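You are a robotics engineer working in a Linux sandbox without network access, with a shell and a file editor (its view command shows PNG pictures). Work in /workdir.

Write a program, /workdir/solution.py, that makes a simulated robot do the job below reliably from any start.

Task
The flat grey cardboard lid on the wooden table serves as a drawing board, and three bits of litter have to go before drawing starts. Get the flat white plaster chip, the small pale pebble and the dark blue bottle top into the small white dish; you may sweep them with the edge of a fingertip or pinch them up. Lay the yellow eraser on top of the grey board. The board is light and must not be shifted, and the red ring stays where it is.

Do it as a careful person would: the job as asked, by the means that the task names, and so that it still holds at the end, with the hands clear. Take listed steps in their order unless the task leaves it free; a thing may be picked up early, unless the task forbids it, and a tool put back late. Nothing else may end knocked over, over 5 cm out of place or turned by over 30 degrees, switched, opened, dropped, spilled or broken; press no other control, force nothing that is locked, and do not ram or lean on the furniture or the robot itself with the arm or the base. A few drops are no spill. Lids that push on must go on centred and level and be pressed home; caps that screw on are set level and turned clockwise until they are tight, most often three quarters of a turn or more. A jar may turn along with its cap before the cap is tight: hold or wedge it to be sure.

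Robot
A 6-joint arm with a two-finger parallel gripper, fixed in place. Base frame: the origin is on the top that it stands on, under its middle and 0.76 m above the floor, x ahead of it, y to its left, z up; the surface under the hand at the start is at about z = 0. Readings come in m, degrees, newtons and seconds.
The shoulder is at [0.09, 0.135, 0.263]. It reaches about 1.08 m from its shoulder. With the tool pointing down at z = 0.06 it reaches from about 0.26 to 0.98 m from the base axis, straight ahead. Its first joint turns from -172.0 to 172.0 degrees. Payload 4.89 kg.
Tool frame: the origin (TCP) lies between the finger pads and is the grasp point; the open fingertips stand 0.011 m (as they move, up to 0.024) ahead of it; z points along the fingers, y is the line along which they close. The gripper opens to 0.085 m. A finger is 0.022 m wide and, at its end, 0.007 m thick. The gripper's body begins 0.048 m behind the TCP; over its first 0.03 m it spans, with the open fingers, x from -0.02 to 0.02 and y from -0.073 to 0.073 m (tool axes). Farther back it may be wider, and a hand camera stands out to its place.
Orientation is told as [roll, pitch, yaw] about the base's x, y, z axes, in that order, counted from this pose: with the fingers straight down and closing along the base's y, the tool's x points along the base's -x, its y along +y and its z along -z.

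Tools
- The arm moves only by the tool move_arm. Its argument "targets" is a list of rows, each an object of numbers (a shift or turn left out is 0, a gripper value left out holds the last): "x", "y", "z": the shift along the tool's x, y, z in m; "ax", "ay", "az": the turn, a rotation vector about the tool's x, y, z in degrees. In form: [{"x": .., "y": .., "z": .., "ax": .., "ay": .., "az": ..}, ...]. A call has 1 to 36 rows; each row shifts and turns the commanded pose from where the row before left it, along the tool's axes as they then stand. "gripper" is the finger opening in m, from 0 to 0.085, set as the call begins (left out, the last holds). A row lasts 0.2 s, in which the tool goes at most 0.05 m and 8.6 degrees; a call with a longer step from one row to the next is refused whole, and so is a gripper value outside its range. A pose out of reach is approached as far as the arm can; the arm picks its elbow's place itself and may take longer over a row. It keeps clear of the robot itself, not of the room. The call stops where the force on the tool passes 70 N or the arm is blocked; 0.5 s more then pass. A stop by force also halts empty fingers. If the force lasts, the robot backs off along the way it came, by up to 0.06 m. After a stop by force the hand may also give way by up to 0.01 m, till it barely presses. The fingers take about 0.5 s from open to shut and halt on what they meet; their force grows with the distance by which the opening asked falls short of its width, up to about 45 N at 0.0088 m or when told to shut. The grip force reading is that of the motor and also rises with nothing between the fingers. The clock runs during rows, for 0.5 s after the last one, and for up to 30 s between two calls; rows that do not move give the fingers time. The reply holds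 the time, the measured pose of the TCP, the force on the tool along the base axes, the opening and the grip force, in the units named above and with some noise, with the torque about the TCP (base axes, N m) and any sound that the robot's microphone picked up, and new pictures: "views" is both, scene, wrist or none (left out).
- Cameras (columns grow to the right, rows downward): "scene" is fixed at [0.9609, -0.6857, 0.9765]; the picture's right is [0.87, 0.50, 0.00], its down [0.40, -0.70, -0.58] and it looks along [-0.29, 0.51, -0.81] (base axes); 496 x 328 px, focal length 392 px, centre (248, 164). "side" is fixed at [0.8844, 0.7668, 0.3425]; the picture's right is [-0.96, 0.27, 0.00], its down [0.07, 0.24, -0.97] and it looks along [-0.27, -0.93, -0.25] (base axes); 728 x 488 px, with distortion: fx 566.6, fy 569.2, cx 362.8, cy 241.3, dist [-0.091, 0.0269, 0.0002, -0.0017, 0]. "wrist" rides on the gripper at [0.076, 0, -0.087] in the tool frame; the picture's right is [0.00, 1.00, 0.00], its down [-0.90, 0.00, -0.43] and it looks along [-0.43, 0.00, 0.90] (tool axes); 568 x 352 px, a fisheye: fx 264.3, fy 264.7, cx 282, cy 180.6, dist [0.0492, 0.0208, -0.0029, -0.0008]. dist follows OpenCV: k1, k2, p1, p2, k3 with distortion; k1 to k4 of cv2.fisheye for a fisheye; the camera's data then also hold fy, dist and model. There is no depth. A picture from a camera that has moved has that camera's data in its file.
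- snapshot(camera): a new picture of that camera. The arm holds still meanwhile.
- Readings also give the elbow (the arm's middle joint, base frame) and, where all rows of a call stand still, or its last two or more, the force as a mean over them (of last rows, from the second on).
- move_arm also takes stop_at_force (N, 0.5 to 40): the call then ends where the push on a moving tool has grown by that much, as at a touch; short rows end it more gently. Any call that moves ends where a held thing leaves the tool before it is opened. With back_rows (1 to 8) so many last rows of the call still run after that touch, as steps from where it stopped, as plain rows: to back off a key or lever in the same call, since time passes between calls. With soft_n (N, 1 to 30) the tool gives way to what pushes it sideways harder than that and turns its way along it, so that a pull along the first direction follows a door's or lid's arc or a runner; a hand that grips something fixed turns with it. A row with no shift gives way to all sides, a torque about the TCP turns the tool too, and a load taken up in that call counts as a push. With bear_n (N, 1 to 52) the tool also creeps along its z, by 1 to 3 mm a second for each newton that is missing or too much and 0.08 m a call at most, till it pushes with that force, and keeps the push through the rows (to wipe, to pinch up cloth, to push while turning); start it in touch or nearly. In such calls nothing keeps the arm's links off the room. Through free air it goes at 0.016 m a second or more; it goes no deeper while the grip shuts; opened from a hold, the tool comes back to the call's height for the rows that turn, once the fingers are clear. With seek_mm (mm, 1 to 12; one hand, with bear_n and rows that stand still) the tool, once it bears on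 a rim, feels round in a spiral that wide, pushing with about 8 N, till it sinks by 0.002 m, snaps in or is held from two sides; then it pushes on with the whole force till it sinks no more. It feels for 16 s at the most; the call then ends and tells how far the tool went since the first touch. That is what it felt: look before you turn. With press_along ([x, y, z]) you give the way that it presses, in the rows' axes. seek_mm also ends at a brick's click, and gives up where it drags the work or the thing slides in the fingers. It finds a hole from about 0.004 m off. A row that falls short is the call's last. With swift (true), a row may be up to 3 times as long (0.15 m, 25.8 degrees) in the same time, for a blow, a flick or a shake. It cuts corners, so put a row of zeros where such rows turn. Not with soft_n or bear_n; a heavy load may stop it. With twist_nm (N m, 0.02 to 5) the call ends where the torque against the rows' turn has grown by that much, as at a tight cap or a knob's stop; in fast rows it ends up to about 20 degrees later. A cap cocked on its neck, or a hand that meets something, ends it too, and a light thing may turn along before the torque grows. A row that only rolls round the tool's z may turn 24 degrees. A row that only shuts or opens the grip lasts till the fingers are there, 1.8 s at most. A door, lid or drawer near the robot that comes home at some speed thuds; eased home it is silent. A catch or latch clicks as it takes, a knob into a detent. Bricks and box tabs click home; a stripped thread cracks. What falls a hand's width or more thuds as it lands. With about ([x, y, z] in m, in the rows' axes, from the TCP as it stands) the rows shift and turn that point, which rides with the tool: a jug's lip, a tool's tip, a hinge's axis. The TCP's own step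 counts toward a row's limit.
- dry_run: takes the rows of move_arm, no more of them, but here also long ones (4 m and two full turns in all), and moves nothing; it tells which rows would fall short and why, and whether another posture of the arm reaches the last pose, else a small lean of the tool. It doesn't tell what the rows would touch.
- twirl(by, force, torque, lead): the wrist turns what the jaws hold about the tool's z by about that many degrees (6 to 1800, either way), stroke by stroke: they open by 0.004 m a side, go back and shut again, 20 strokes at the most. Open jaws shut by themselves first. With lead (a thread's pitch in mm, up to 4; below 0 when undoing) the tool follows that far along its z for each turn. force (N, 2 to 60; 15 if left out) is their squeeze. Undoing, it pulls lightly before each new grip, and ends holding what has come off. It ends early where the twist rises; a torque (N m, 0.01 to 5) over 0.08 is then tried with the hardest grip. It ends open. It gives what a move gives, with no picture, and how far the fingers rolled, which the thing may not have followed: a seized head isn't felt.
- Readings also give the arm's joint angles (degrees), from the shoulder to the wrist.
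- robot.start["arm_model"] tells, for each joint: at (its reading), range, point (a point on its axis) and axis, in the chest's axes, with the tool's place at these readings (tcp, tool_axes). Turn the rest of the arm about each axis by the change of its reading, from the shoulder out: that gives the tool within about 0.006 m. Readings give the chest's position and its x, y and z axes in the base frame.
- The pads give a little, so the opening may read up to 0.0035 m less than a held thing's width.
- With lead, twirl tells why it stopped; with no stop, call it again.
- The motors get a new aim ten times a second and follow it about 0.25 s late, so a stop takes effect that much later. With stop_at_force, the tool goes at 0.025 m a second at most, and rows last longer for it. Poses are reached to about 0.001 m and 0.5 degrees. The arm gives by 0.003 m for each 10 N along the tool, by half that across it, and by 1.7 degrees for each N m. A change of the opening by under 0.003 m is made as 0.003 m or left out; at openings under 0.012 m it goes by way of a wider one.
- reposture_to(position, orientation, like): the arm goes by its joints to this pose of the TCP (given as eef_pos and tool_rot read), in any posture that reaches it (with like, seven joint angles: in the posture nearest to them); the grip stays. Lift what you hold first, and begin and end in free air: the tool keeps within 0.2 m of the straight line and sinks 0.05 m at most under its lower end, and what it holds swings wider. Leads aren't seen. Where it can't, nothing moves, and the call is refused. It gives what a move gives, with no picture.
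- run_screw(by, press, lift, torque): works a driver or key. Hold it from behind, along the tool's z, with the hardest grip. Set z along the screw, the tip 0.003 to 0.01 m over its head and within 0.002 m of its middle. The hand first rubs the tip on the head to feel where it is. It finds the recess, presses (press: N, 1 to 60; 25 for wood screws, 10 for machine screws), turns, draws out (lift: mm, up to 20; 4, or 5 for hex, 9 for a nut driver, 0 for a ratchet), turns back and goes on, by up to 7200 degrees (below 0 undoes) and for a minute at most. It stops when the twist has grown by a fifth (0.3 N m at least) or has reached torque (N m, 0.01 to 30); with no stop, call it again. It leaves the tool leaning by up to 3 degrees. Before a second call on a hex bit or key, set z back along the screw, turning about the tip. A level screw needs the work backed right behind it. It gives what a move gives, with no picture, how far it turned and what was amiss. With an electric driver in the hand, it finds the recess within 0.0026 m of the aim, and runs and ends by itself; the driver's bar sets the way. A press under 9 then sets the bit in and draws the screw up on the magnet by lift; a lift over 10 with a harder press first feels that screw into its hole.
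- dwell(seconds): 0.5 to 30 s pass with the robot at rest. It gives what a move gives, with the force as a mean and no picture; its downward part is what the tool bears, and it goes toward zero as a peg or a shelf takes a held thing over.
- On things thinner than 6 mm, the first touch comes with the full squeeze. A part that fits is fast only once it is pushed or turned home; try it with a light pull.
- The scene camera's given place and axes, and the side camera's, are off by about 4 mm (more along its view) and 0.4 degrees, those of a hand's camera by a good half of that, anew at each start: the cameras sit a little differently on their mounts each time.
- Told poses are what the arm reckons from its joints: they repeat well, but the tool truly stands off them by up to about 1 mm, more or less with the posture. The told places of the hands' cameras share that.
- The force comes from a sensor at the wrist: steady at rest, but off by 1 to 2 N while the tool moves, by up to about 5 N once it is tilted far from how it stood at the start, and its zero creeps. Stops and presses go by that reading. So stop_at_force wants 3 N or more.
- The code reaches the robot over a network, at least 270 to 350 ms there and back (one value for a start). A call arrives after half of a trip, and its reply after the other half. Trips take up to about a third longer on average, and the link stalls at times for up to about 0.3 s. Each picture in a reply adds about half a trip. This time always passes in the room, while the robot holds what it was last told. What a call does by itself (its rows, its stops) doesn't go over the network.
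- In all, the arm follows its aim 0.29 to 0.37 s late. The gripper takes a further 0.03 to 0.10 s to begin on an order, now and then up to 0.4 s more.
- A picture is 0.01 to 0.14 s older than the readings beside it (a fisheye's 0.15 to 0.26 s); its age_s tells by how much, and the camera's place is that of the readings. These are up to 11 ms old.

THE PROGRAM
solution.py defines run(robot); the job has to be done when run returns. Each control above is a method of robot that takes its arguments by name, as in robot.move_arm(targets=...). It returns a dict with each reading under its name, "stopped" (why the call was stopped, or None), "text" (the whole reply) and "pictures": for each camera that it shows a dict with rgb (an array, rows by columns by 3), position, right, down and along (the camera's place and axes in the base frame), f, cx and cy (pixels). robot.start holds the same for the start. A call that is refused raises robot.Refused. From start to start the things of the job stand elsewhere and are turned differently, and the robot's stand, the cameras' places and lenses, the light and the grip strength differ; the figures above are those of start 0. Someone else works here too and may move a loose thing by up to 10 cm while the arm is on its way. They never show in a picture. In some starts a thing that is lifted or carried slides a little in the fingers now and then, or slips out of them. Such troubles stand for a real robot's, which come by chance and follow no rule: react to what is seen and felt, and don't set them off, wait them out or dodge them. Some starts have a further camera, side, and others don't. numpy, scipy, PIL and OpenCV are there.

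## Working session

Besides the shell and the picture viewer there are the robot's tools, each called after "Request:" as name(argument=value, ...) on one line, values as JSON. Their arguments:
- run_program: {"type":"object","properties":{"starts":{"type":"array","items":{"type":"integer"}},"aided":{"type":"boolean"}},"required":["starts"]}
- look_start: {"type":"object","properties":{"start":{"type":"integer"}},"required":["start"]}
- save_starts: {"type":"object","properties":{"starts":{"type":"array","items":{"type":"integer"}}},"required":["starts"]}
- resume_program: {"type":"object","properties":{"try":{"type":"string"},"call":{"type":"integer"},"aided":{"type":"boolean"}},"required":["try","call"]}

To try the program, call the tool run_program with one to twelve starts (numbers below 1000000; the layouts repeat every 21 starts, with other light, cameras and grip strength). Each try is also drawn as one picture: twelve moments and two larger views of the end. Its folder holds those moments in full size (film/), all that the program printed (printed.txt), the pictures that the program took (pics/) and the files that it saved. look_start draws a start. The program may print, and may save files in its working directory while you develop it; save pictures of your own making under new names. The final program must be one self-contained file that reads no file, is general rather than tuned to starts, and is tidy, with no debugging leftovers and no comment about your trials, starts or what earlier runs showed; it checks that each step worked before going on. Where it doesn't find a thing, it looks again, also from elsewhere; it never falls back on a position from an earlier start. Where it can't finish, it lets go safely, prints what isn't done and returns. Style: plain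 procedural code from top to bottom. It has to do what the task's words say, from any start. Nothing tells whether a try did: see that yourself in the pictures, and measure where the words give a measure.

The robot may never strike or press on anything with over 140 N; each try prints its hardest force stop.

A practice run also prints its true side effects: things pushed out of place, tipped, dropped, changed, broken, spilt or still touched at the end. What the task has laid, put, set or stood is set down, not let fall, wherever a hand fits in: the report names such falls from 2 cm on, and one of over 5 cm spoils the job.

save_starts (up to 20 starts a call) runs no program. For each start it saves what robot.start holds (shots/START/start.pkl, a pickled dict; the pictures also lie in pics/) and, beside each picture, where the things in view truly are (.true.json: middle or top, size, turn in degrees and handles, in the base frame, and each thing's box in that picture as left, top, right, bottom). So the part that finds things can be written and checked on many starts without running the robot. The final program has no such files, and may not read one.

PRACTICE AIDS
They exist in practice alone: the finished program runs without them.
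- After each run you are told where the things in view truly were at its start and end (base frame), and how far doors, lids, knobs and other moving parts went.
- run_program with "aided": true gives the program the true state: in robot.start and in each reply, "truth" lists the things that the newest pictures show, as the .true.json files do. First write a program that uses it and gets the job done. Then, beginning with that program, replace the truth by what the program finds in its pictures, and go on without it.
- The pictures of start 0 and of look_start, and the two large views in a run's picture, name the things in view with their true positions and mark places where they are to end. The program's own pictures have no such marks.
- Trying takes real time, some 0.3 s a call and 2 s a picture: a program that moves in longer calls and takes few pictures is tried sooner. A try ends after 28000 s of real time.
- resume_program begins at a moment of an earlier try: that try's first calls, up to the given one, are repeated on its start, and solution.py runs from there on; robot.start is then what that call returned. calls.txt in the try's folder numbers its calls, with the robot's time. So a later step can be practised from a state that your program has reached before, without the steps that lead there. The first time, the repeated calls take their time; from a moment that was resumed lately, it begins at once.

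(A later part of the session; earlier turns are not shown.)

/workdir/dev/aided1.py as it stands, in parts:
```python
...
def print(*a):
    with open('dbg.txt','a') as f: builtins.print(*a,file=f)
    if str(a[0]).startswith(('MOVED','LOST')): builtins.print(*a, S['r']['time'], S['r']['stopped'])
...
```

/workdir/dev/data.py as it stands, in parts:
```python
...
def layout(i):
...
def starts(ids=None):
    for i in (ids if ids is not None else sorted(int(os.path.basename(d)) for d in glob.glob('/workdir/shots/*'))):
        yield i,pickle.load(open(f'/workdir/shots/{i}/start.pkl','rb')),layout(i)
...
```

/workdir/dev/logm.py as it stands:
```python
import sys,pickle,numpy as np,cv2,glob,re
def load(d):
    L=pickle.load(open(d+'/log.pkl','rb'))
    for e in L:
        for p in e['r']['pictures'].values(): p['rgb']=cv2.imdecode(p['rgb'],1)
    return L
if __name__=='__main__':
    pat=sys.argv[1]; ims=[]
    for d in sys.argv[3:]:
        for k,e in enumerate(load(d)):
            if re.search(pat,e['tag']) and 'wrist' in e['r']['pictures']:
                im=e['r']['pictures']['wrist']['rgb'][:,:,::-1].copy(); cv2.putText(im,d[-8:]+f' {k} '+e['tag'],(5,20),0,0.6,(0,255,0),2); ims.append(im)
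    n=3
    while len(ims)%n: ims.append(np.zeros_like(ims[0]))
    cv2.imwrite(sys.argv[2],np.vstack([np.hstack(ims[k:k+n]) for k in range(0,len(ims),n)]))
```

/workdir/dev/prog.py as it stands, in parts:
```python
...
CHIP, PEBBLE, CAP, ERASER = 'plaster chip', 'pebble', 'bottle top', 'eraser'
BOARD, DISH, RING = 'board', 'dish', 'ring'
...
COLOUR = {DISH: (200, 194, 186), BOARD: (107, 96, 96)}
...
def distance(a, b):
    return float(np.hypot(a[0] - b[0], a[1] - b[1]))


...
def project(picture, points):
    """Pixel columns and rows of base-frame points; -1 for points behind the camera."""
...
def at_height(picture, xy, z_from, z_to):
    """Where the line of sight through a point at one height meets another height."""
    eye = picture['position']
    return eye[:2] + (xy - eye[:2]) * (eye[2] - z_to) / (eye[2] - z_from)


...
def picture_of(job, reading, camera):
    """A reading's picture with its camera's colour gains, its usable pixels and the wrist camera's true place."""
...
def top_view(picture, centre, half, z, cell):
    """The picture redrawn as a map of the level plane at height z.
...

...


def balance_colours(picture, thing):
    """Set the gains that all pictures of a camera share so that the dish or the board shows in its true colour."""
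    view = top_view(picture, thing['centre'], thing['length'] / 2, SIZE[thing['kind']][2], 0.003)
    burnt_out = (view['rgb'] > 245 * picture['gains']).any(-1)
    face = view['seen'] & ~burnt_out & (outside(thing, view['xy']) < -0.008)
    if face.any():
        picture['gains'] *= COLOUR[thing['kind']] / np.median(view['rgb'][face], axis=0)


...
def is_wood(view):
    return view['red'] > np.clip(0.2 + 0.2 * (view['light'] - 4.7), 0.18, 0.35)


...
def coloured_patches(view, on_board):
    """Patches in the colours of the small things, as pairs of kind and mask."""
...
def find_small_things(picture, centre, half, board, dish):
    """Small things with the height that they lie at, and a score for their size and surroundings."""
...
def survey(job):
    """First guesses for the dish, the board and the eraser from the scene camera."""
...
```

```bash
cd /workdir && sed -n 450,900p dev/prog.py
```

```text
    for first in range(0, len(rows), MOST_ROWS):
        job['reading'] = job['robot'].move_arm(targets=rows[first:first + MOST_ROWS], **options)
        stopped = job['reading']['stopped']
        mind_load(job)
        if stopped:
            return False
    return True


def move_upright(job, z, step=SLOW_STEP, **options):
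    point, yaw = hand_place(job)
    return move(job, point[:2], z, yaw, step, **options)


def feel_down(job, xy, yaw, ground):
    """Sink toward a surface till the hand or its load touches something; False if nothing is there."""
    return not (move(job, xy, ground + 0.018, yaw, 0.005, stop_at_force=TOUCH_FORCE)
                and move(job, xy, ground - 0.011, yaw, 0.001, stop_at_force=TOUCH_FORCE))


def set_fingers(job, opening):
    job['opening'] = float(np.clip(opening, 0, OPEN))
    job['reading'] = job['robot'].move_arm(targets=[{}], gripper=job['opening'])


def is_gripping(job):
    """Whether the fingers press on something that keeps them from closing as far as they were told."""
    return job['reading']['grip_width'] > job['opening'] + 0.0012 and job['reading']['gripper_force'] > 3


def part_with_load(job):
    """Note that the load has left the fingers about where the hand is."""
    kind, job['load'] = job['load']['kind'], None
    job['known'][kind] = shape(kind, *hand_place(job))


def mind_load(job):
    """Tighten a grip that has gone slack; if that meets nothing, the load is lost."""
    if job['load'] and not is_gripping(job):
        set_fingers(job, job['reading']['grip_width'] - SQUEEZE)
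        if not is_gripping(job):
            print(f"The {job['load']['kind']} slipped out of the fingers.")
            part_with_load(job)


# ---------------------------------------------------------------- looking

def photograph(job, camera):
    pictures = job['robot'].snapshot(camera=camera)['pictures']
    return picture_of(job, {**job['reading'], 'pictures': pictures}, camera)


def look_from(job, xy, z, yaw):
    """A wrist picture from over a place. A load is kept low; an empty hand opens to clear the view."""
    if job['load']:
        move(job, xy, CARRY_HEIGHT, yaw, CARRY_STEP)
    if not job['load']:
        if hand_place(job)[0][2] < HOVER_HEIGHT - 0.003:
            move_upright(job, HOVER_HEIGHT)
        move(job, xy, z, yaw, FREE_STEP, gripper=OPEN)
    return photograph(job, 'wrist')


def look_at_dish(job, dish, turn=0):
    yaw = outward(dish['centre']) + turn
    return look_from(job, dish['centre'] + 0.03 * unit(yaw), DISH_VIEW_HEIGHT, yaw)


def handy_yaw(job, xy, angle):
    """Of the two yaws along an angle, the one that keeps the wrist near the middle of its range."""
    point, yaw = hand_place(job)
    return wrap(angle, outward(xy) + np.clip(yaw - outward(point), -20, 20))


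def look_at(job, thing, closely):
    kind, centre = thing['kind'], thing['centre']
    if kind == DISH:
        return look_at_dish(job, thing)
    if kind == BOARD:
        return look_from(job, centre, WIDE_VIEW_HEIGHT, handy_yaw(job, centre, thing['angle'] + 90))
    yaw = outward(centre) if kind == CAP else handy_yaw(job, centre, thing['angle'])
    return look_from(job, centre, max(thing['ground'] + 0.04, HOVER_HEIGHT) if closely else NEAR_VIEW_HEIGHT, yaw)


def small_things(job, picture, centre, half):
    """The small things in a picture, but none at places where the fingers have come up empty time and again."""
    things = find_small_things(picture, centre, half, job['known'][BOARD], job['known'][DISH])
    return [thing for thing in things if len(misses_at(job, thing)) < 4]


def misses_at(job, thing):
    """The failed grasps at a thing's place."""
    return [miss for miss in job['misses'] if distance(miss['centre'], thing['centre']) < 0.012]


def could_be(job, thing, kind):
    """The chip and the pebble can pass for each other; neither gets far onto the table from where it last was."""
    if kind not in PALE or thing['kind'] not in PALE:
        return thing['kind'] == kind
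    known = job['known']
    if thing['kind'] != kind and thing['kind'] in known and outside(known[thing['kind']], thing['centre']) < 0.01:
        return False
    return thing['ground'] == BOARD_TOP or outside(known.get(kind, known[BOARD]), thing['centre']) < 0.15


def sightings(job, kind, picture, centre, half):
    """Where a picture shows a thing of this kind within reach; clear ones near the centre come first."""
    if kind in (BOARD, DISH):
        found = (find_boards if kind == BOARD else find_dishes)(picture, centre, half)
    else:
        found = [{**thing, 'kind': kind, 'score': thing['score'] * (1 if thing['kind'] == kind else 0.5)}
                 for thing in small_things(job, picture, centre, half) if could_be(job, thing, kind)]
    found = [thing for thing in found if NEAREST < np.hypot(*thing['centre']) < FARTHEST]
    return sorted(found, key=lambda thing: -thing['score'] / (1 + distance(thing['centre'], centre) / (2 * half)))


def close_in(job, guess):
    """Go over a guessed place till a look from there confirms the one before; the thing, or None."""
    kind = guess['kind']
    large = kind in (BOARD, DISH)
    for look in range(5):
        picture = look_at(job, guess, closely=look > 0)
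        found = sightings(job, kind, picture, guess['centre'], 0.08 if look and not large else 0.17)
        if not found:
            return None
        offset, guess = distance(found[0]['centre'], guess['centre']), found[0]
        if offset < 0.03 if large else look > 0 and offset < 0.006:
            job['known'][kind], job['picture'] = guess, picture
            return guess
    return None


def search(job, kind):
    """Look round from several places, and go only to what two viewpoints show at the same spot."""
    places = [job['known'][name]['centre'] for name in dict.fromkeys((kind, BOARD, DISH)) if name in job['known']]
    half, seen, tried = 0.25 if kind in LITTER else 0.6, [], []
    for place in places + [job['home']]:
        for turn in (0, 90, -45, None):
            picture = (photograph(job, 'scene') if turn is None
                       else look_from(job, place, WIDE_VIEW_HEIGHT, outward(place) + turn))
            for guess in sightings(job, kind, picture, place, half):
                spot, eye = guess['centre'], picture['position']
                agreed = any(distance(spot, other) < 0.035 and distance(eye, its_eye) > 0.03 for other, its_eye in seen)
                seen.append((spot, eye))
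                if agreed and all(distance(spot, other) > 0.03 for other in tried):
                    tried.append(spot)
                    if close_in(job, guess):
                        return job['known'][kind]
    return None


def look_where_known(job, kind):
    return close_in(job, job['known'][kind]) if kind in job['known'] else None


def find(job, kind):
    return look_where_known(job, kind) or search(job, kind)


def survey(job):
    """First guesses for the dish, the board and the eraser from the scene camera."""
    picture = picture_of(job, job['reading'], 'scene')
    middle = at_height(picture, (picture['position'] + picture['along'])[:2],
                       picture['position'][2] + picture['along'][2], 0.0)
    for kind in (DISH, BOARD, ERASER):
        if kind != ERASER or {DISH, BOARD} <= set(job['known']):
            found = sightings(job, kind, picture, middle, 0.6)
            if found:
                job['known'][kind] = max(found, key=lambda thing: thing['score'])
                if kind in COLOUR:
                    balance_colours(picture, job['known'][kind])


def calibrate_wrist_camera(job):
    """The dish stays put while the hand turns, so any turning of its seen place is the camera's mount error."""
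    equations, places = [], []
    for turn in (-70, 70, 0):
        picture = look_at_dish(job, job['known'][DISH], turn)
        for dish in sightings(job, DISH, picture, job['known'][DISH]['centre'], 0.1)[:1]:
            equations.append(np.hstack([np.eye(2), tool_pose(job['reading'])[1][:2, :2]]))
            places.append(dish['centre'])
    if len(places) == 3:
        solution, misfit, _, _ = np.linalg.lstsq(np.vstack(equations), np.concatenate(places), rcond=None)
        if np.sqrt(misfit[0]) < 0.002 and np.hypot(*solution[2:]) < 0.01:
            job['mount_error'][:2] += solution[2:]


def look_over_board(job):
    """The small things on the board by name, with their places noted; None if the board isn't found."""
    board = find(job, BOARD)
    if not board:
        return None
    balance_colours(job['picture'], board)
    things = sorted(small_things(job, job['picture'], board['centre'], 0.2), key=lambda thing: thing['score'])
    lying = {thing['kind']: thing for thing in things if thing['ground'] == BOARD_TOP}
    job['known'].update(lying)
    return lying


def look_into_dish(job, wanted):
    """The names of the litter in the dish; further looks are taken while a wanted bit doesn't show."""
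    dish = find(job, DISH)
    if not dish:
        return set()
    contents = set(dish_contents(job['picture'], dish))
    for turn in (90, -90):
        if not contents >= set(wanted):
            picture = look_at_dish(job, dish, turn)
            for again in sightings(job, DISH, picture, dish['centre'], 0.1)[:1]:
                contents |= set(dish_contents(picture, again))
    return contents


# ---------------------------------------------------------------- taking and setting down

def plan_grasp(job, thing):
    """Pinch point, yaw, opening and width of the best grasp that keeps the fingers off all else."""
    others = [other for other in small_things(job, job['picture'], thing['centre'], 0.1)
              if distance(other['centre'], thing['centre']) > 0.012]
    if thing['ground'] == 0:
        others += [job['known'][BOARD], job['known'][DISH]]
    length, width, height = SIZE[thing['kind']]
    turns = range(-80, 91, 10)
    if thing['kind'] != CAP:
        ways = [(thing['angle'] + turn, np.hypot(*(unit(turn) * (width, length))), abs(turn) ** 1.5 / 70000)
                for turn in turns]
    elif thing['width'] < 0.65 * thing['length']:
        ways = [(thing['angle'], height, 0.0), (thing['angle'] + 90, length, 0.006)]
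    else:
        ways = [(outward(thing['centre']) + turn, width, abs(turn) / 90000) for turn in turns]
    plans, misses = [], misses_at(job, thing)
    margin = 0.002 * sum(miss['blocked'] for miss in misses)
    for angle, span, cost in ways:
        yaw = handy_yaw(job, thing['centre'], angle)
        cost += 0.004 * sum(abs(wrap(yaw - miss['yaw'])) < 15 for miss in misses)
        for play in (0.022, 0.015, 0.008):
            for shift in np.linspace(-0.009, 0.009, 13):
                centre = thing['centre'] + shift * unit(yaw)
                fingers = centre + finger_points(yaw, span + play)
                room = min([play / 2] + [outside(other, fingers).min() - margin for other in others])
                merit = 3 * min(room, 0.003) + room / 2 + play / 10 - cost - shift ** 2 / 0.01
                plans.append((merit, centre, yaw, span + play, span))
    return max(plans, key=lambda plan: plan[0])[1:]


def pinch(job, centre, yaw, width, height):
    """Close in small steps, with the fingertips held at a height, till something is gently gripped."""
    for opening in [*np.arange(width - SQUEEZE, 0.003, -SQUEEZE), 0.0]:
        rise = height - min(fingertip_height(job, gap) for gap in (job['reading']['grip_width'], opening + SQUEEZE))
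        if rise > 0.0004:
            move(job, centre, hand_place(job)[0][2] + rise, yaw, SLOW_STEP)
        set_fingers(job, opening)
        if is_gripping(job):
            if job['reading']['grip_width'] < opening + SQUEEZE / 2:
                set_fingers(job, opening - 0.003)
            return is_gripping(job)
    return False


def pick_up(job, thing):
    """Feel for the surface on both sides of a thing, pinch it and lift it; True if it is then held."""
    kind, ground = thing['kind'], thing['ground']
    centre, yaw, opening, width = plan_grasp(job, thing)
    move(job, centre, hand_place(job)[0][2], yaw, SLOW_STEP, gripper=float(opening))
    touched = feel_down(job, centre, yaw, ground)
    surface = fingertip_height(job, opening)
    blocked = surface > ground + max(SIZE[kind][2] / 2, 0.003)
    if touched and not blocked and pinch(job, centre, yaw, width, surface + GRIP_HEIGHT[kind]):
        job['load'] = thing
    move_upright(job, CARRY_HEIGHT)
    if not job['load']:
        job['misses'].append({'centre': thing['centre'], 'yaw': yaw, 'blocked': blocked})
    return bool(job['load'])


def release(job):
    """Ease off the touch, open the fingers a little and draw them up."""
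    height = hand_place(job)[0][2]
    move_upright(job, height + 0.002)
    if job['load']:
        part_with_load(job)
    set_fingers(job, job['reading']['grip_width'] + 0.005)
    move_upright(job, max(height + 0.02, HOVER_HEIGHT))


def set_down(job, spot, yaw, ground):
    """Lower the load at a spot, and let go only if it is felt to rest at about the right height."""
    move(job, spot, CARRY_HEIGHT, yaw, CARRY_STEP)
    if job['load']:
        touched = feel_down(job, spot, yaw, ground)
        if touched and -0.002 < hand_place(job)[0][2] - ground < 0.015:
            release(job)
        else:
            move_upright(job, CARRY_HEIGHT)


def put_back(job):
    """Set a load that can't be delivered down where it came from."""
    if job['load']:
        spot, yaw = job['load']['centre'], outward(job['load']['centre'])
        move(job, spot, CARRY_HEIGHT, yaw, CARRY_STEP)
        if job['load'] and not feel_down(job, spot, yaw, BOARD_TOP):
            feel_down(job, spot, yaw, 0.0)
        release(job)


def spot_in_dish(job, dish):
    """The load's place and yaw in the dish, with the whole arrangement turned to miss what lies there."""
    kind, contents = job['load']['kind'], dish_contents(job['picture'], dish).values()
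    radius, bearing, angle = DISH_PLACES[kind]
    plans = []
    for turn in range(-180, 180, 10):
        ahead = outward(dish['centre']) + turn
        spot, yaw = dish['centre'] + radius * unit(ahead + bearing), ahead + angle
        points = spot + np.vstack([np.linspace(-0.5, 0.5, 5)[:, None] * SIZE[kind][0] * unit(yaw),
                                   finger_points(yaw, job['reading']['grip_width'])])
        overlap = sum(np.maximum(-outside(other, points), 0).mean() * SIZE[other['kind']][2] for other in contents)
        plans.append((overlap + 2e-8 * abs(turn), spot, handy_yaw(job, spot, yaw)))
    return min(plans, key=lambda plan: plan[0])[1:]


def put_in_dish(job):
    for _ in range(3):
        dish = job['load'] and find(job, DISH)
        if dish and job['load']:
            set_down(job, *spot_in_dish(job, dish), DISH_FLOOR)
    put_back(job)


def put_on_board(job, lying):
    """Set the load down as near to the board's middle as the things lying there allow."""
    spots = job['known'][BOARD]['centre'] + square_grid(0.05, 0.025).reshape(-1, 2)
    spot = max(spots, key=lambda spot: min([0.05] + [distance(spot, other['centre']) for other in lying.values()])
               - 0.1 * distance(spot, job['known'][BOARD]['centre']))
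    set_down(job, spot, outward(spot), BOARD_TOP)
    put_back(job)


# ---------------------------------------------------------------- the job

def clear_away(job, kind):
    """Get one bit of litter into the dish; True once it is seen there."""
    for _ in range(ATTEMPTS):
        thing = look_where_known(job, kind)
        if not thing:
            if kind in look_into_dish(job, [kind]):
                return True
            look_over_board(job)
            thing = find(job, kind)
        if not thing:
            return False
        if not pick_up(job, thing):
            look_over_board(job)
            continue
        put_in_dish(job)
        if distance(job['known'][kind]['centre'], job['known'][DISH]['centre']) < DISH_FLOOR_RADIUS:
            if kind in look_into_dish(job, [kind]):
                return True
    return False


def is_laid(job, lying):
    return ERASER in lying and outside(job['known'][BOARD], lying[ERASER]['centre']) < -0.025


def lay_eraser(job):
    """Get the eraser onto the board, till it is seen there."""
    for _ in range(ATTEMPTS):
        lying = look_over_board(job)
        if lying is None or is_laid(job, lying):
            return
        eraser = find(job, ERASER)
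        if not eraser:
            return
        if pick_up(job, eraser):
            put_on_board(job, lying)


def inspect(job):
    """The things that are not seen to be where they belong."""
    in_dish = look_into_dish(job, LITTER)
    lying = look_over_board(job) or {}
    undone = [kind for kind in LITTER if kind not in in_dish or (kind in lying and close_in(job, lying[kind]))]
    return undone if is_laid(job, lying) else [*undone, ERASER]


def do_job(job):
    """Work through the steps and return what remains undone."""
    undone = [*LITTER, ERASER]
    survey(job)
    if not find(job, DISH):
        print('The dish was not found.')
        return undone
    balance_colours(job['picture'], job['known'][DISH])
    calibrate_wrist_camera(job)
    if look_over_board(job) is None:
        print('The board was not found.')
        return undone
    for rounds_left in reversed(range(ROUNDS)):
        cleared = [clear_away(job, kind) for kind in LITTER if kind in undone]
        if ERASER in undone and (all(cleared) or not rounds_left):
            lay_eraser(job)
        undone = inspect(job)
        if not undone:
            break
    return undone


def run(robot):
    job = {'robot': robot, 'reading': robot.start, 'home': np.array(robot.start['eef_pos'][:2]),
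           'mount_error': np.zeros(3), 'gains': {'scene': np.ones(3), 'wrist': np.ones(3)},
           'opening': OPEN, 'load': None, 'known': {}, 'misses': [], 'picture': None}
    try:
        undone = do_job(job)
    except robot.Refused as refusal:
        print(f'The robot refused a call, so the job is not checked and may be unfinished: {refusal}')
        undone = None
    put_back(job)
    move_upright(job, WIDE_VIEW_HEIGHT, FREE_STEP)
    for kind in undone or []:
        print(f"Not done: the {kind} is not seen {'on the board' if kind == ERASER else 'in the dish'}.")
    if undone == []:
        print('Done: the litter is in the dish and the eraser lies on the board.')
```

```bash
cd /workdir && ls dev && cat dev/data.py && cat dev/t9121.py && cat dev/t_aug.py && cat dev/t_wb2.py
```

```text
a0.txt
a1.txt
a2.txt
aided1.py
base.py
base2.py
build.sh
cast.pkl
data.py
dm.py
final_candidate.py
fp.pkl
fpm.py
harness.py
ld.py
lm.py
logm.py
m1.png
m2.png
m3.png
mont.py
peb.py
pebv.pkl
pm.py
prog.py
prog_v0.py
prog_v3.py
prog_v4.py
prog_v5.py
prog_v6.py
prog_v7.py
prog_v8.py
stats.py
t1011.py
t9121.py
t_aug.py
t_big.py
t_case.py
t_case2.py
t_cast.py
t_depth.py
t_dish.py
t_er.py
t_er2.py
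t_fp.py
t_geo.py
t_noise.py
t_pack.py
t_pack2.py
t_pale.py
t_pale2.py
t_pale3.py
t_shift.py
t_small.py
t_small2.py
t_small3.py
t_wb.py
t_wb2.py
t_wood.py
vis0.py
vision.py
wb.pkl
import pickle,json,glob,numpy as np,cv2,os,sys
sys.path.insert(0,'/workdir/dev')
from logm import load
from scipy.spatial.transform import Rotation as Rot
_L={}
def layout(i):
    k=i%21
    if k not in _L:
        T={}
        for j in range(k,160,21):
            for f in glob.glob(f'/workdir/shots/{j}/pics/*.true.json'):
                for t in json.load(open(f))['things']: T[t['name']]=t
        _L[k]=T
    return _L[k]
def starts(ids=None):
    for i in (ids if ids is not None else sorted(int(os.path.basename(d)) for d in glob.glob('/workdir/shots/*'))):
        yield i,pickle.load(open(f'/workdir/shots/{i}/start.pkl','rb')),layout(i)
def logs(pat='runs/*'):
    for d in sorted(glob.glob('/workdir/'+pat)):
        if os.path.exists(d+'/log.pkl'):
            for k,e in enumerate(load(d)):
                yield f'{os.path.basename(d)}:{k}',e['tag'],e['r'],e['T']
from data import *
from prog import *
np.set_printoptions(precision=3,suppress=True)
for i,s,T in starts([9121]):
    job={'gains':{'scene':np.ones(3),'wrist':np.ones(3)},'mount_error':np.zeros(3),'known':{},'misses':[],'reading':s}
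    p=picture_of(job,s,'scene')
    middle = at_height(p, (p['position'] + p['along'])[:2], p['position'][2] + p['along'][2], 0.0)
    print('middle',middle, s['eef_pos'])
    print([(d['centre'],d['score']) for d in find_dishes(p,middle,0.6)])
    print([(d['centre'],d['score']) for d in find_boards(p,middle,0.6)])
    print([(d['centre'],d['score']) for d in match_board(p, middle, .75, 0.008, np.arange(0, 180, 6), 0.01)])
    for n,k in (('trinket dish',DISH),('shoe box lid',BOARD)):
        t=shape(k,T[n]['centre'],T[n]['yaw']); v=top_view(p,t['centre'],0.15,SIZE[k][2],0.002); m=outside(t,v['xy'])<-0.01
        print(n,[np.percentile(v[c][m],[5,50,95]) for c in('light','red','blue')], np.median(v['rgb'][m],0))
    cv2.imwrite('m1.png',cv2.resize(p['rgb'][:,:,::-1],None,fx=2,fy=2))
"""Replay logged pictures through the finders, with made-up casts. usage: t_aug.py balance light red blue [noise blur]"""
from data import *
import importlib; prog=importlib.import_module(os.environ.get('MOD','prog')); globals().update({k:v for k,v in vars(prog).items() if not k.startswith('__')})
cv2.setNumThreads(1)
np.set_printoptions(precision=3,suppress=True,linewidth=220)
bal=int(sys.argv[1]); L,Rr,B=map(float,sys.argv[2:5]); noise,blur=(list(map(float,sys.argv[5:7]))+[0,0])[:2]
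pat=os.environ.get('PAT','026_*,015_*,021_*,020_*,012_*,013_*,014_*'); rng=np.random.default_rng(0)
if bal==2:
    _b=balance_colours
    def balance_colours(p,t): _b(p,t); p['gains']/=p['gains'][1]**0.5
    prog.balance_colours=balance_colours
if not bal: prog.balance_colours=balance_colours=lambda *a:None
def aug(r,cam):
    p=dict(r['pictures'][cam]); x=p['rgb'].astype(np.float32)*np.exp([L+Rr,L,L+B])
    if blur: x=cv2.GaussianBlur(x,(0,0),blur)
    if noise: x=x+noise*rng.normal(size=x.shape[:2])[...,None]+0.4*noise*rng.normal(size=x.shape)
    p['rgb']=np.clip(x+.5,0,255).astype(np.uint8); return {**r,'pictures':{cam:p}}
S={};seen=set()
def note(k,ok,id,*v): S.setdefault(k,[]).append((ok,id,v))
for d in [d for q in pat.split(',') for d in sorted(glob.glob('/workdir/runs/'+q))]:
    i=int(d.split('start')[1])
    if i in seen or not os.path.exists(d+'/log.pkl'): continue
    seen.add(i); Lg=load(d); T0=layout(i)
    job={'gains':{'scene':np.ones(3),'wrist':np.ones(3)},'mount_error':np.zeros(3),'known':{},'misses':[],'reading':aug(Lg[0]['r'],'scene')}
    survey(job)
    for k,n in((DISH,'trinket dish'),(BOARD,'shoe box lid'),(ERASER,ERASER)): note('scene '+k,k in job['known'] and distance(job['known'][k]['centre'],T0[n]['centre'])<0.04,i)
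    first=True;nb=0
    for e in Lg[1:]:
        if 'wrist' not in e['r']['pictures'] or not e['T'] or 'search' in e['tag']: continue
        T={**T0,**e['T']}; last=e['tag'].split('/')[-1]; id=f"{d[14:17]}_{i}:{e['n']}"; c=np.array(e['r']['eef_pos'])
        if e['mount'] is not None: job['mount_error']=e['mount']
        p=picture_of(job,aug(e['r'],'wrist'),'wrist'); b=shape(BOARD,T['shoe box lid']['centre'],T['shoe box lid']['yaw']); di=shape(DISH,T['trinket dish']['centre'])
        def small(grp,want,centre,half):
            th=find_small_things(p,centre,half,b,di)
            for n in want:
                t=T[n]; u,v=project(p,np.array(t['centre'],float))
                if t['centre'][2]>.04 or not(20<u<548 and 15<v<337 and p['clear'][int(v)-12:int(v)+12,int(u)-12:int(u)+12].all()) or distance(t['centre'],di['centre'])<0.07 or distance(t['centre'],centre)>half-.03: continue
                m=[x for x in th if distance(x['centre'],t['centre'])<0.015 and (x['kind']==n or (n==CHIP and x['kind']==PEBBLE and (t.get('tilt',0)>30 or outside(b,t['centre'])>-.01)))]
                note(f"{grp} {n} {'B' if t['centre'][2]>.025 else 'T'}",bool(m),id,*([m[0]['score'],1000*distance(m[0]['centre'],t['centre'])] if m else []))
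            fp=[x for x in th if x['ground']==BOARD_TOP and x['kind']!=RING and all(distance(x['centre'],T[n]['centre'])>0.025 for n in(*LITTER,ERASER))]
            note('no false thing on board',not fp,id); note('no false pale on table',not [x for x in th if x['ground']==0 and x['kind'] in PALE and all(distance(x['centre'],T[n]['centre'])>0.03 for n in PALE)],id)
        if last=='close_in dish':
            if distance(c,di['centre'])>0.1: continue
            f=[x for x in find_dishes(p,di['centre'],0.1) if distance(x['centre'],di['centre'])<0.015]; note('dish first' if first else 'dish',bool(f),id,*([f[0]['score']] if f else []))
            if f and first: balance_colours(p,f[0]); first=False
            if f and 'look_into' in e['tag']:
                cs=dish_contents(p,f[0])
                for n in LITTER: note(('in dish ' if distance(T[n]['centre'],di['centre'])<0.04 else 'not in dish ')+n,(n in cs)==(distance(T[n]['centre'],di['centre'])<0.04),id)
        elif last=='close_in board' and nb<2:
            nb+=1
            f=[x for x in find_boards(p,b['centre'],0.1) if distance(x['centre'],b['centre'])<0.02]; note('board',bool(f),id,*([f[0]['score']] if f else []))
            if f: balance_colours(p,f[0])
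            small('wide',[n for n in(*LITTER,ERASER) if T[n]['centre'][2]>.025],b['centre'],0.2)
        elif last.startswith('close_in') and last[9:] in(*LITTER,ERASER): small('close',[last[9:]],c[:2],0.12)
print('==',sys.argv[1:],len(seen),'starts')
for k in sorted(S):
    bad=[id for ok,id,v in S[k] if not ok]; v=np.array([v for ok,id,v in S[k] if v])
    print(f'{k:28s} {len(bad):3d}/{len(S[k]):3d}',(np.percentile(v[:,0],[0,5,50]) if len(v) else ''),(np.percentile(v[:,1],[50,100]).round(1) if len(v) and v.shape[1]>1 else ''),bad[:6])
from data import *
from prog import *
np.set_printoptions(precision=2,suppress=True,linewidth=220)
W=pickle.load(open('wb.pkl','rb'))
def ests(p):
    x=cv2.GaussianBlur(p['rgb'].astype(np.float32),(0,0),1.0); px=x[p['clear']>0]; e={}
    for name,lo,hi in(('all',25,256),('unburnt',25,250),('mid',60,250),('midall',60,256)):
        L=np.log(px[(px.min(1)>lo)&(px.max(1)<hi)]+4); c=L[:,[0,2]]-L[:,[1]]; w=c[:,0]-c[:,1]
        for q in(10,20,30): e[f'{name}{q}']=np.median(c[w<np.percentile(w,q)],0)
    return e
R={}
for i,s,T in starts():
    job={'gains':{'scene':np.ones(3),'wrist':np.ones(3)},'mount_error':np.zeros(3)}
    for cam in('scene','wrist'):
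        p=picture_of(job,s,cam); e=ests(p)
        if 'board' in W[i,cam]:
            for k,v in e.items(): R.setdefault((cam,k),[]).append((i,*(v-W[i,cam]['board'][1:])))
        elif np.abs(e['unburnt20']-(0.07,-0.03)).max()>0.13: print('no board',i,cam,e['unburnt20'])
for k,v in R.items():
    a=np.array(v); D=a[:,1:]; o=np.argsort(-np.abs(D-np.median(D,0)).max(1))[:4]
    print(k,np.median(D,0),D.std(0).round(3),[(int(a[j,0]),D[j].round(2).tolist()) for j in o])
ims=[cv2.imread(f'/workdir/shots/{i}/pics/000_scene.png') for i in(20141,20043,104,20113)]
cv2.imwrite('m1.png',np.vstack([np.hstack(ims[:2]),np.hstack(ims[2:])]))
```

```bash
cd /workdir && cmp dev/prog.py dev/prog_v8.py; python3 - <<'EOF'
s=open('dev/prog.py').read()
if 'balance_roughly' not in s:
    s=s.replace('''def balance_colours(picture, thing):''','''def balance_roughly(picture):
    """Set a camera's first gains so that the coolest fifth of its picture shows in the board's grey."""
    pixels = cv2.GaussianBlur(picture['rgb'].astype(np.float32), (0, 0), 1.0).reshape(-1, 3) + 4
    pixels = pixels[pixels.min(1) > 29]
    if len(pixels):
        tints = pixels / pixels[:, [1]]
        warmth = tints[:, 0] / tints[:, 2]
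        coolest = np.median(tints[warmth <= np.percentile(warmth, 20)], axis=0)
        picture['gains'][:] = np.divide(COLOUR[BOARD], COLOUR[BOARD][1]) / coolest


def balance_colours(picture, thing):''')
    s=s.replace('''    picture = picture_of(job, job['reading'], 'scene')
    middle =''','''    picture = picture_of(job, job['reading'], 'scene')
    balance_roughly(picture)
    middle =''')
    open('dev/prog.py','w').write(s)
EOF
cat > dev/t_survey.py <<'EOF'
"""survey on all saved starts; usage: t_survey.py part parts [red blue light]"""
from data import *
import importlib; prog=importlib.import_module(os.environ.get('MOD','prog')); globals().update({k:v for k,v in vars(prog).items() if not k.startswith('__')})
cv2.setNumThreads(1)
np.set_printoptions(precision=3,suppress=True,linewidth=220)
part,parts=map(int,sys.argv[1:3]); Rr,B,L=(list(map(float,sys.argv[3:]))+[0,0,0])[:3]
ids=sorted(int(os.path.basename(d)) for d in glob.glob('/workdir/shots/*'))[part::parts]
S={}
for i,s,T in starts(ids):
    p=dict(s['pictures']['scene']); p['rgb']=np.clip(p['rgb']*np.exp([L+Rr,L,L+B])+.5,0,255).astype(np.uint8)
    job={'gains':{'scene':np.ones(3),'wrist':np.ones(3)},'mount_error':np.zeros(3),'known':{},'misses':[],'reading':{**s,'pictures':{'scene':p}},'home':np.array(s['eef_pos'][:2])}
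    survey(job)
    for k,n in((DISH,'trinket dish'),(BOARD,'shoe box lid'),(ERASER,ERASER)):
        t=job['known'].get(k); S.setdefault(k,[]).append((i,t is not None and distance(t['centre'],T[n]['centre'])<0.04,t['score'] if t else 0))
for k,v in S.items():
    print(sys.argv[1:],k,len(v),'bad',[(i,round(sc,2)) for i,ok,sc in v if not ok],np.percentile([sc for i,ok,sc in v if ok],[0,5,50]))
EOF
cd dev && (time python3 t_survey.py 0 2 > s0.txt 2>&1 & python3 t_survey.py 1 2 > s1.txt 2>&1; wait); cat s0.txt s1.txt
```

```text
['0', '2'] dish 181 bad [] [0.385 0.592 0.878]
['0', '2'] board 181 bad [] [0.577 0.613 0.675]
['0', '2'] eraser 181 bad [(20113, 0)] [0.68  0.794 0.988]
['1', '2'] dish 180 bad [] [0.407 0.574 0.874]
['1', '2'] board 180 bad [] [0.559 0.609 0.682]
['1', '2'] eraser 180 bad [] [0.687 0.824 0.989]
real	4m45.569s
user	4m37.549s
sys	0m2.097s
```

```bash
cd /workdir/dev && python3 - <<'EOF'
from data import *
from prog import *
np.set_printoptions(precision=2,suppress=True,linewidth=220)
for i,s,T in starts(range(21)):
    p=s['pictures']['scene']; p={k:np.array(v) if k in('position','along') else v for k,v in p.items()}
    middle = at_height(p, (p['position'] + p['along'])[:2], p['position'][2] + p['along'][2], 0.0)
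    print(i,'home',np.array(s['eef_pos'][:2]),'mid',middle,'dish',np.array(T['trinket dish']['centre'][:2]),'board',np.array(T['shoe box lid']['centre'][:2]),'eraser',np.array(T['eraser']['centre'][:2]), 'd(home,dish) %.2f d(mid,dish) %.2f d(mid,board) %.2f'%(distance(s['eef_pos'],T['trinket dish']['centre']),distance(middle,T['trinket dish']['centre']),distance(middle,T['shoe box lid']['centre'])))
EOF
```

```text
0 home [0.54 0.03] mid [ 0.61 -0.08] dish [ 0.39 -0.14] board [ 0.87 -0.01] eraser [ 0.66 -0.5 ] d(home,dish) 0.23 d(mid,dish) 0.23 d(mid,board) 0.26
1 home [ 0.62 -0.11] mid [ 0.6  -0.15] dish [ 0.91 -0.26] board [ 0.48 -0.35] eraser [0.51 0.12] d(home,dish) 0.33 d(mid,dish) 0.33 d(mid,board) 0.23
2 home [ 0.49 -0.34] mid [ 0.45 -0.47] dish [ 0.49 -0.23] board [ 0.48 -0.6 ] eraser [ 0.22 -0.81] d(home,dish) 0.12 d(mid,dish) 0.24 d(mid,board) 0.14
3 home [ 0.41 -0.2 ] mid [ 0.6  -0.42] dish [ 0.64 -0.7 ] board [ 0.5 -0.5] eraser [ 0.64 -0.05] d(home,dish) 0.54 d(mid,dish) 0.28 d(mid,board) 0.13
4 home [ 0.43 -0.14] mid [ 0.55 -0.24] dish [ 0.76 -0.57] board [ 0.39 -0.3 ] eraser [ 0.75 -0.08] d(home,dish) 0.54 d(mid,dish) 0.40 d(mid,board) 0.17
5 home [ 0.38 -0.41] mid [ 0.54 -0.12] dish [0.54 0.15] board [ 0.84 -0.13] eraser [ 0.51 -0.31] d(home,dish) 0.58 d(mid,dish) 0.27 d(mid,board) 0.30
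6 home [ 0.56 -0.21] mid [ 0.36 -0.1 ] dish [ 0.49 -0.4 ] board [ 0.35 -0.25] eraser [ 0.59 -0.03] d(home,dish) 0.21 d(mid,dish) 0.33 d(mid,board) 0.15
7 home [ 0.62 -0.18] mid [ 0.5  -0.07] dish [ 0.43 -0.41] board [ 0.48 -0.16] eraser [0.56 0.04] d(home,dish) 0.30 d(mid,dish) 0.35 d(mid,board) 0.09
8 home [ 0.51 -0.36] mid [ 0.28 -0.42] dish [ 0.61 -0.47] board [ 0.38 -0.33] eraser [ 0.6  -0.24] d(home,dish) 0.15 d(mid,dish) 0.33 d(mid,board) 0.13
9 home [ 0.09 -0.43] mid [ 0.43 -0.36] dish [ 0.79 -0.45] board [ 0.46 -0.45] eraser [ 0.71 -0.18] d(home,dish) 0.70 d(mid,dish) 0.37 d(mid,board) 0.09
10 home [ 0.44 -0.01] mid [ 0.65 -0.07] dish [0.57 0.24] board [ 0.84 -0.05] eraser [ 0.39 -0.29] d(home,dish) 0.28 d(mid,dish) 0.33 d(mid,board) 0.19
11 home [0.56 0.  ] mid [0.46 0.13] dish [0.77 0.01] board [ 0.5  -0.02] eraser [0.5  0.34] d(home,dish) 0.21 d(mid,dish) 0.33 d(mid,board) 0.15
12 home [ 0.59 -0.27] mid [ 0.48 -0.27] dish [ 0.65 -0.11] board [ 0.53 -0.47] eraser [ 0.29 -0.51] d(home,dish) 0.17 d(mid,dish) 0.23 d(mid,board) 0.21
13 home [ 0.09 -0.47] mid [ 0.48 -0.35] dish [ 0.71 -0.19] board [ 0.61 -0.58] eraser [ 0.26 -0.57] d(home,dish) 0.68 d(mid,dish) 0.28 d(mid,board) 0.27
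14 home [ 0.34 -0.29] mid [ 0.25 -0.29] dish [ 0.27 -0.26] board [ 0.46 -0.48] eraser [-0.   -0.63] d(home,dish) 0.08 d(mid,dish) 0.03 d(mid,board) 0.28
15 home [ 0.32 -0.54] mid [ 0.33 -0.22] dish [ 0.67 -0.37] board [ 0.41 -0.47] eraser [0.64 0.02] d(home,dish) 0.38 d(mid,dish) 0.36 d(mid,board) 0.26
16 home [ 0.21 -0.5 ] mid [ 0.37 -0.56] dish [ 0.71 -0.58] board [ 0.28 -0.52] eraser [ 0.48 -0.22] d(home,dish) 0.51 d(mid,dish) 0.34 d(mid,board) 0.10
17 home [ 0.53 -0.22] mid [ 0.48 -0.32] dish [ 0.61 -0.05] board [ 0.58 -0.59] eraser [ 0.18 -0.54] d(home,dish) 0.19 d(mid,dish) 0.30 d(mid,board) 0.29
18 home [ 0.21 -0.55] mid [ 0.3  -0.47] dish [ 0.61 -0.67] board [ 0.4  -0.31] eraser [ 0.52 -0.03] d(home,dish) 0.42 d(mid,dish) 0.37 d(mid,board) 0.18
19 home [ 0.48 -0.34] mid [ 0.5  -0.31] dish [ 0.68 -0.69] board [ 0.33 -0.27] eraser [ 0.43 -0.08] d(home,dish) 0.41 d(mid,dish) 0.42 d(mid,board) 0.17
20 home [ 0.22 -0.6 ] mid [ 0.39 -0.18] dish [ 0.6  -0.52] board [ 0.47 -0.3 ] eraser [0.65 0.21] d(home,dish) 0.38 d(mid,dish) 0.40 d(mid,board) 0.14
```

```bash
cd /workdir/dev && python3 - <<'EOF'
from data import *
from prog import *
np.set_printoptions(precision=3,suppress=True,linewidth=220)
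names={}
for k in range(21):
    for n,t in layout(k).items(): names.setdefault(n,[]).append(t)
for n,v in names.items(): print(n,len(v),v[0].get('size'),max(t['centre'][2] for t in v))
for i,s,T in starts([20113]):
    job={'gains':{'scene':np.ones(3),'wrist':np.ones(3)},'mount_error':np.zeros(3),'known':{},'misses':[],'reading':s}
    survey(job); print(job['gains'],job['known'].keys())
    p=picture_of(job,s,'scene'); t=T['eraser']; print(t, project(p,np.array(t['centre'],float)))
    v=top_view(p,np.array(t['centre']),0.03,0.005,0.003)
    print(v['light'][10],v['red'][10],v['blue'][10],sep='\n')
    print([(x['kind'],x['centre'],x['score']) for x in find_small_things(p,np.array(t['centre']),0.6,job['known'][BOARD],job['known'][DISH])])
ims=[cv2.imread(f'/workdir/shots/{i}/pics/000_scene.png') for i in(20113,9,13,5,14,20)]
cv2.imwrite('m1.png',np.vstack([np.hstack(ims[:3]),np.hstack(ims[3:])]))
EOF
```

```text
plaster chip 21 [0.019, 0.039, 0.005] 0.031
trinket dish 21 [0.11, 0.11, 0.024] 0.012
pebble 21 [0.016, 0.03, 0.011] 0.032
bottle top 21 [0.028, 0.028, 0.011] 0.034
eraser 21 [0.018, 0.035, 0.01] 0.005
shoe box lid 21 [0.275, 0.22, 0.028] 0.014
curtain ring 21 [0.043, 0.038, 0.013] 0.005
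{'scene': array([1.496, 1.526, 1.51 ]), 'wrist': array([1., 1., 1.])} dict_keys(['dish', 'board'])
{'name': 'eraser', 'centre': [0.477, -0.222, 0.005], 'size': [0.018, 0.035, 0.01], 'yaw': 31.0, 'tilt': 0, 'foot_top_z': [0.0, 0.01], 'box': [299, 150, 310, 158]} [176.594 186.696]
[4.653 4.647 4.63  4.595 4.548 4.527 4.517 4.507 4.467 4.329 4.148 3.98  4.124 4.438 4.731 4.924 4.971 4.989 4.988 4.99  4.972]
[0.343 0.341 0.342 0.347 0.35  0.342 0.328 0.311 0.309 0.34  0.395 0.461 0.439 0.364 0.305 0.274 0.273 0.273 0.273 0.266 0.261]
[-0.144 -0.143 -0.14  -0.134 -0.128 -0.127 -0.131 -0.143 -0.175 -0.27  -0.478 -0.905 -1.127 -0.976 -0.814 -0.72  -0.714 -0.694 -0.654 -0.528 -0.415]
[('plaster chip', array([ 0.335, -0.446]), np.float64(0.9370294299708448)), ('pebble', array([ 0.363, -0.538]), np.float64(0.22319635209568336)), ('pebble', array([ 0.517, -0.787]), np.float64(1.0)), ('bottle top', array([ 0.254, -0.534]), np.float64(0.9917218089103699))]
```

View /workdir/dev/m1.png

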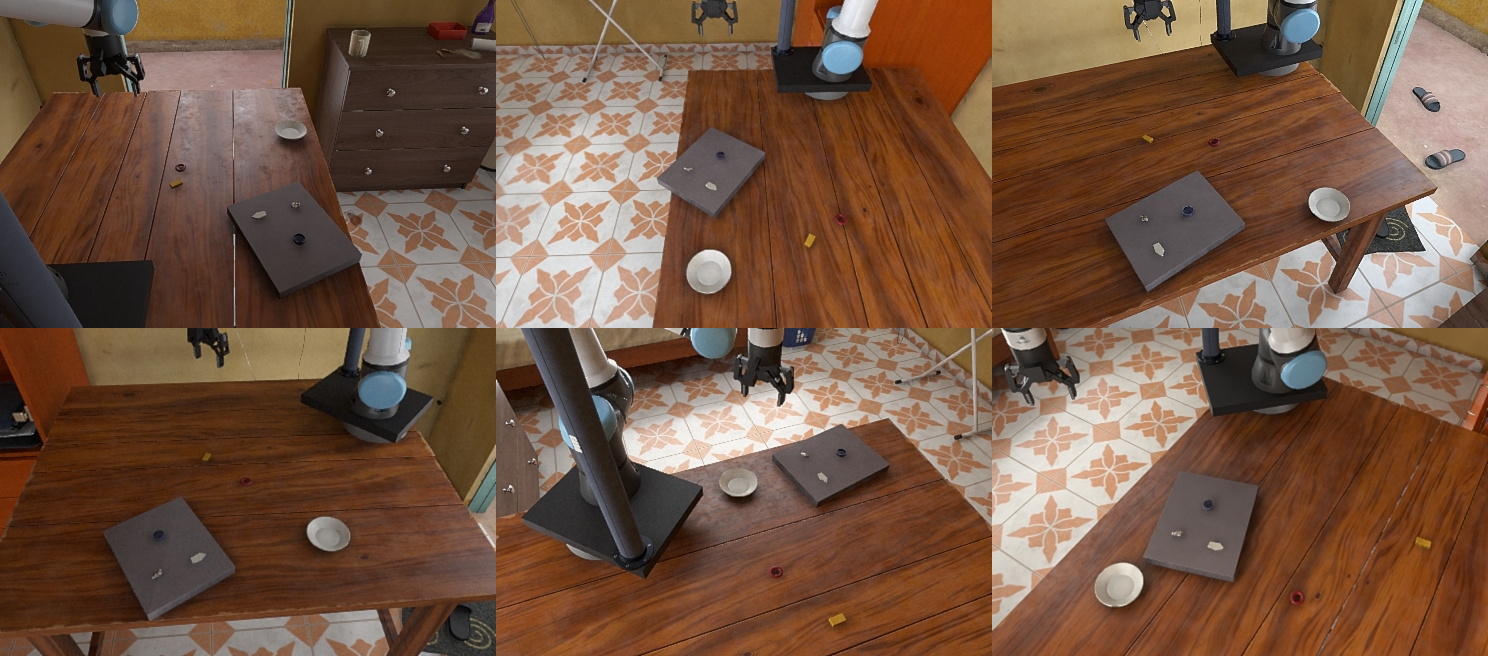

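```bash
cd /workdir/dev && python3 - <<'EOF'
from data import *
from prog import *
np.set_printoptions(precision=3,suppress=True,linewidth=220)
for i,s,T in starts([20113]):
    job={'gains':{'scene':np.ones(3),'wrist':np.ones(3)},'mount_error':np.zeros(3),'known':{},'misses':[],'reading':s}
    survey(job)
    p=picture_of(job,s,'scene'); t=T['eraser']; c=np.array(t['centre'])
    view=top_view(p,c,0.15,0.005,0.0015)
    light, red, blue = view['light'], view['red'], view['blue']
    yellow = np.clip(40 * (light - 2.5 * red - blue), 0, 255).astype(np.uint8)
    usual = cv2.medianBlur(yellow, 2 * round(0.035 / view['cell']) + 1)
    m=(yellow > usual + 22.0) & (blue < -0.55) & (red < 0.55)
    for k,b in coloured_patches(view,np.zeros_like(m)): print(k,view['xy'][b>0].mean(0),b.sum()*0.0015**2)
    im=np.clip(view['rgb'],0,255).astype(np.uint8)[:,:,::-1]
    g=lambda a:cv2.cvtColor(a.astype(np.uint8),cv2.COLOR_GRAY2BGR)
    cv2.imwrite('m1.png',cv2.resize(np.hstack([im,g(yellow),g(m*255),g(is_wood(view)*255)]),None,fx=2,fy=2,interpolation=cv2.INTER_NEAREST))
EOF
```

```text
eraser [ 0.492 -0.215] 0.00021825
```

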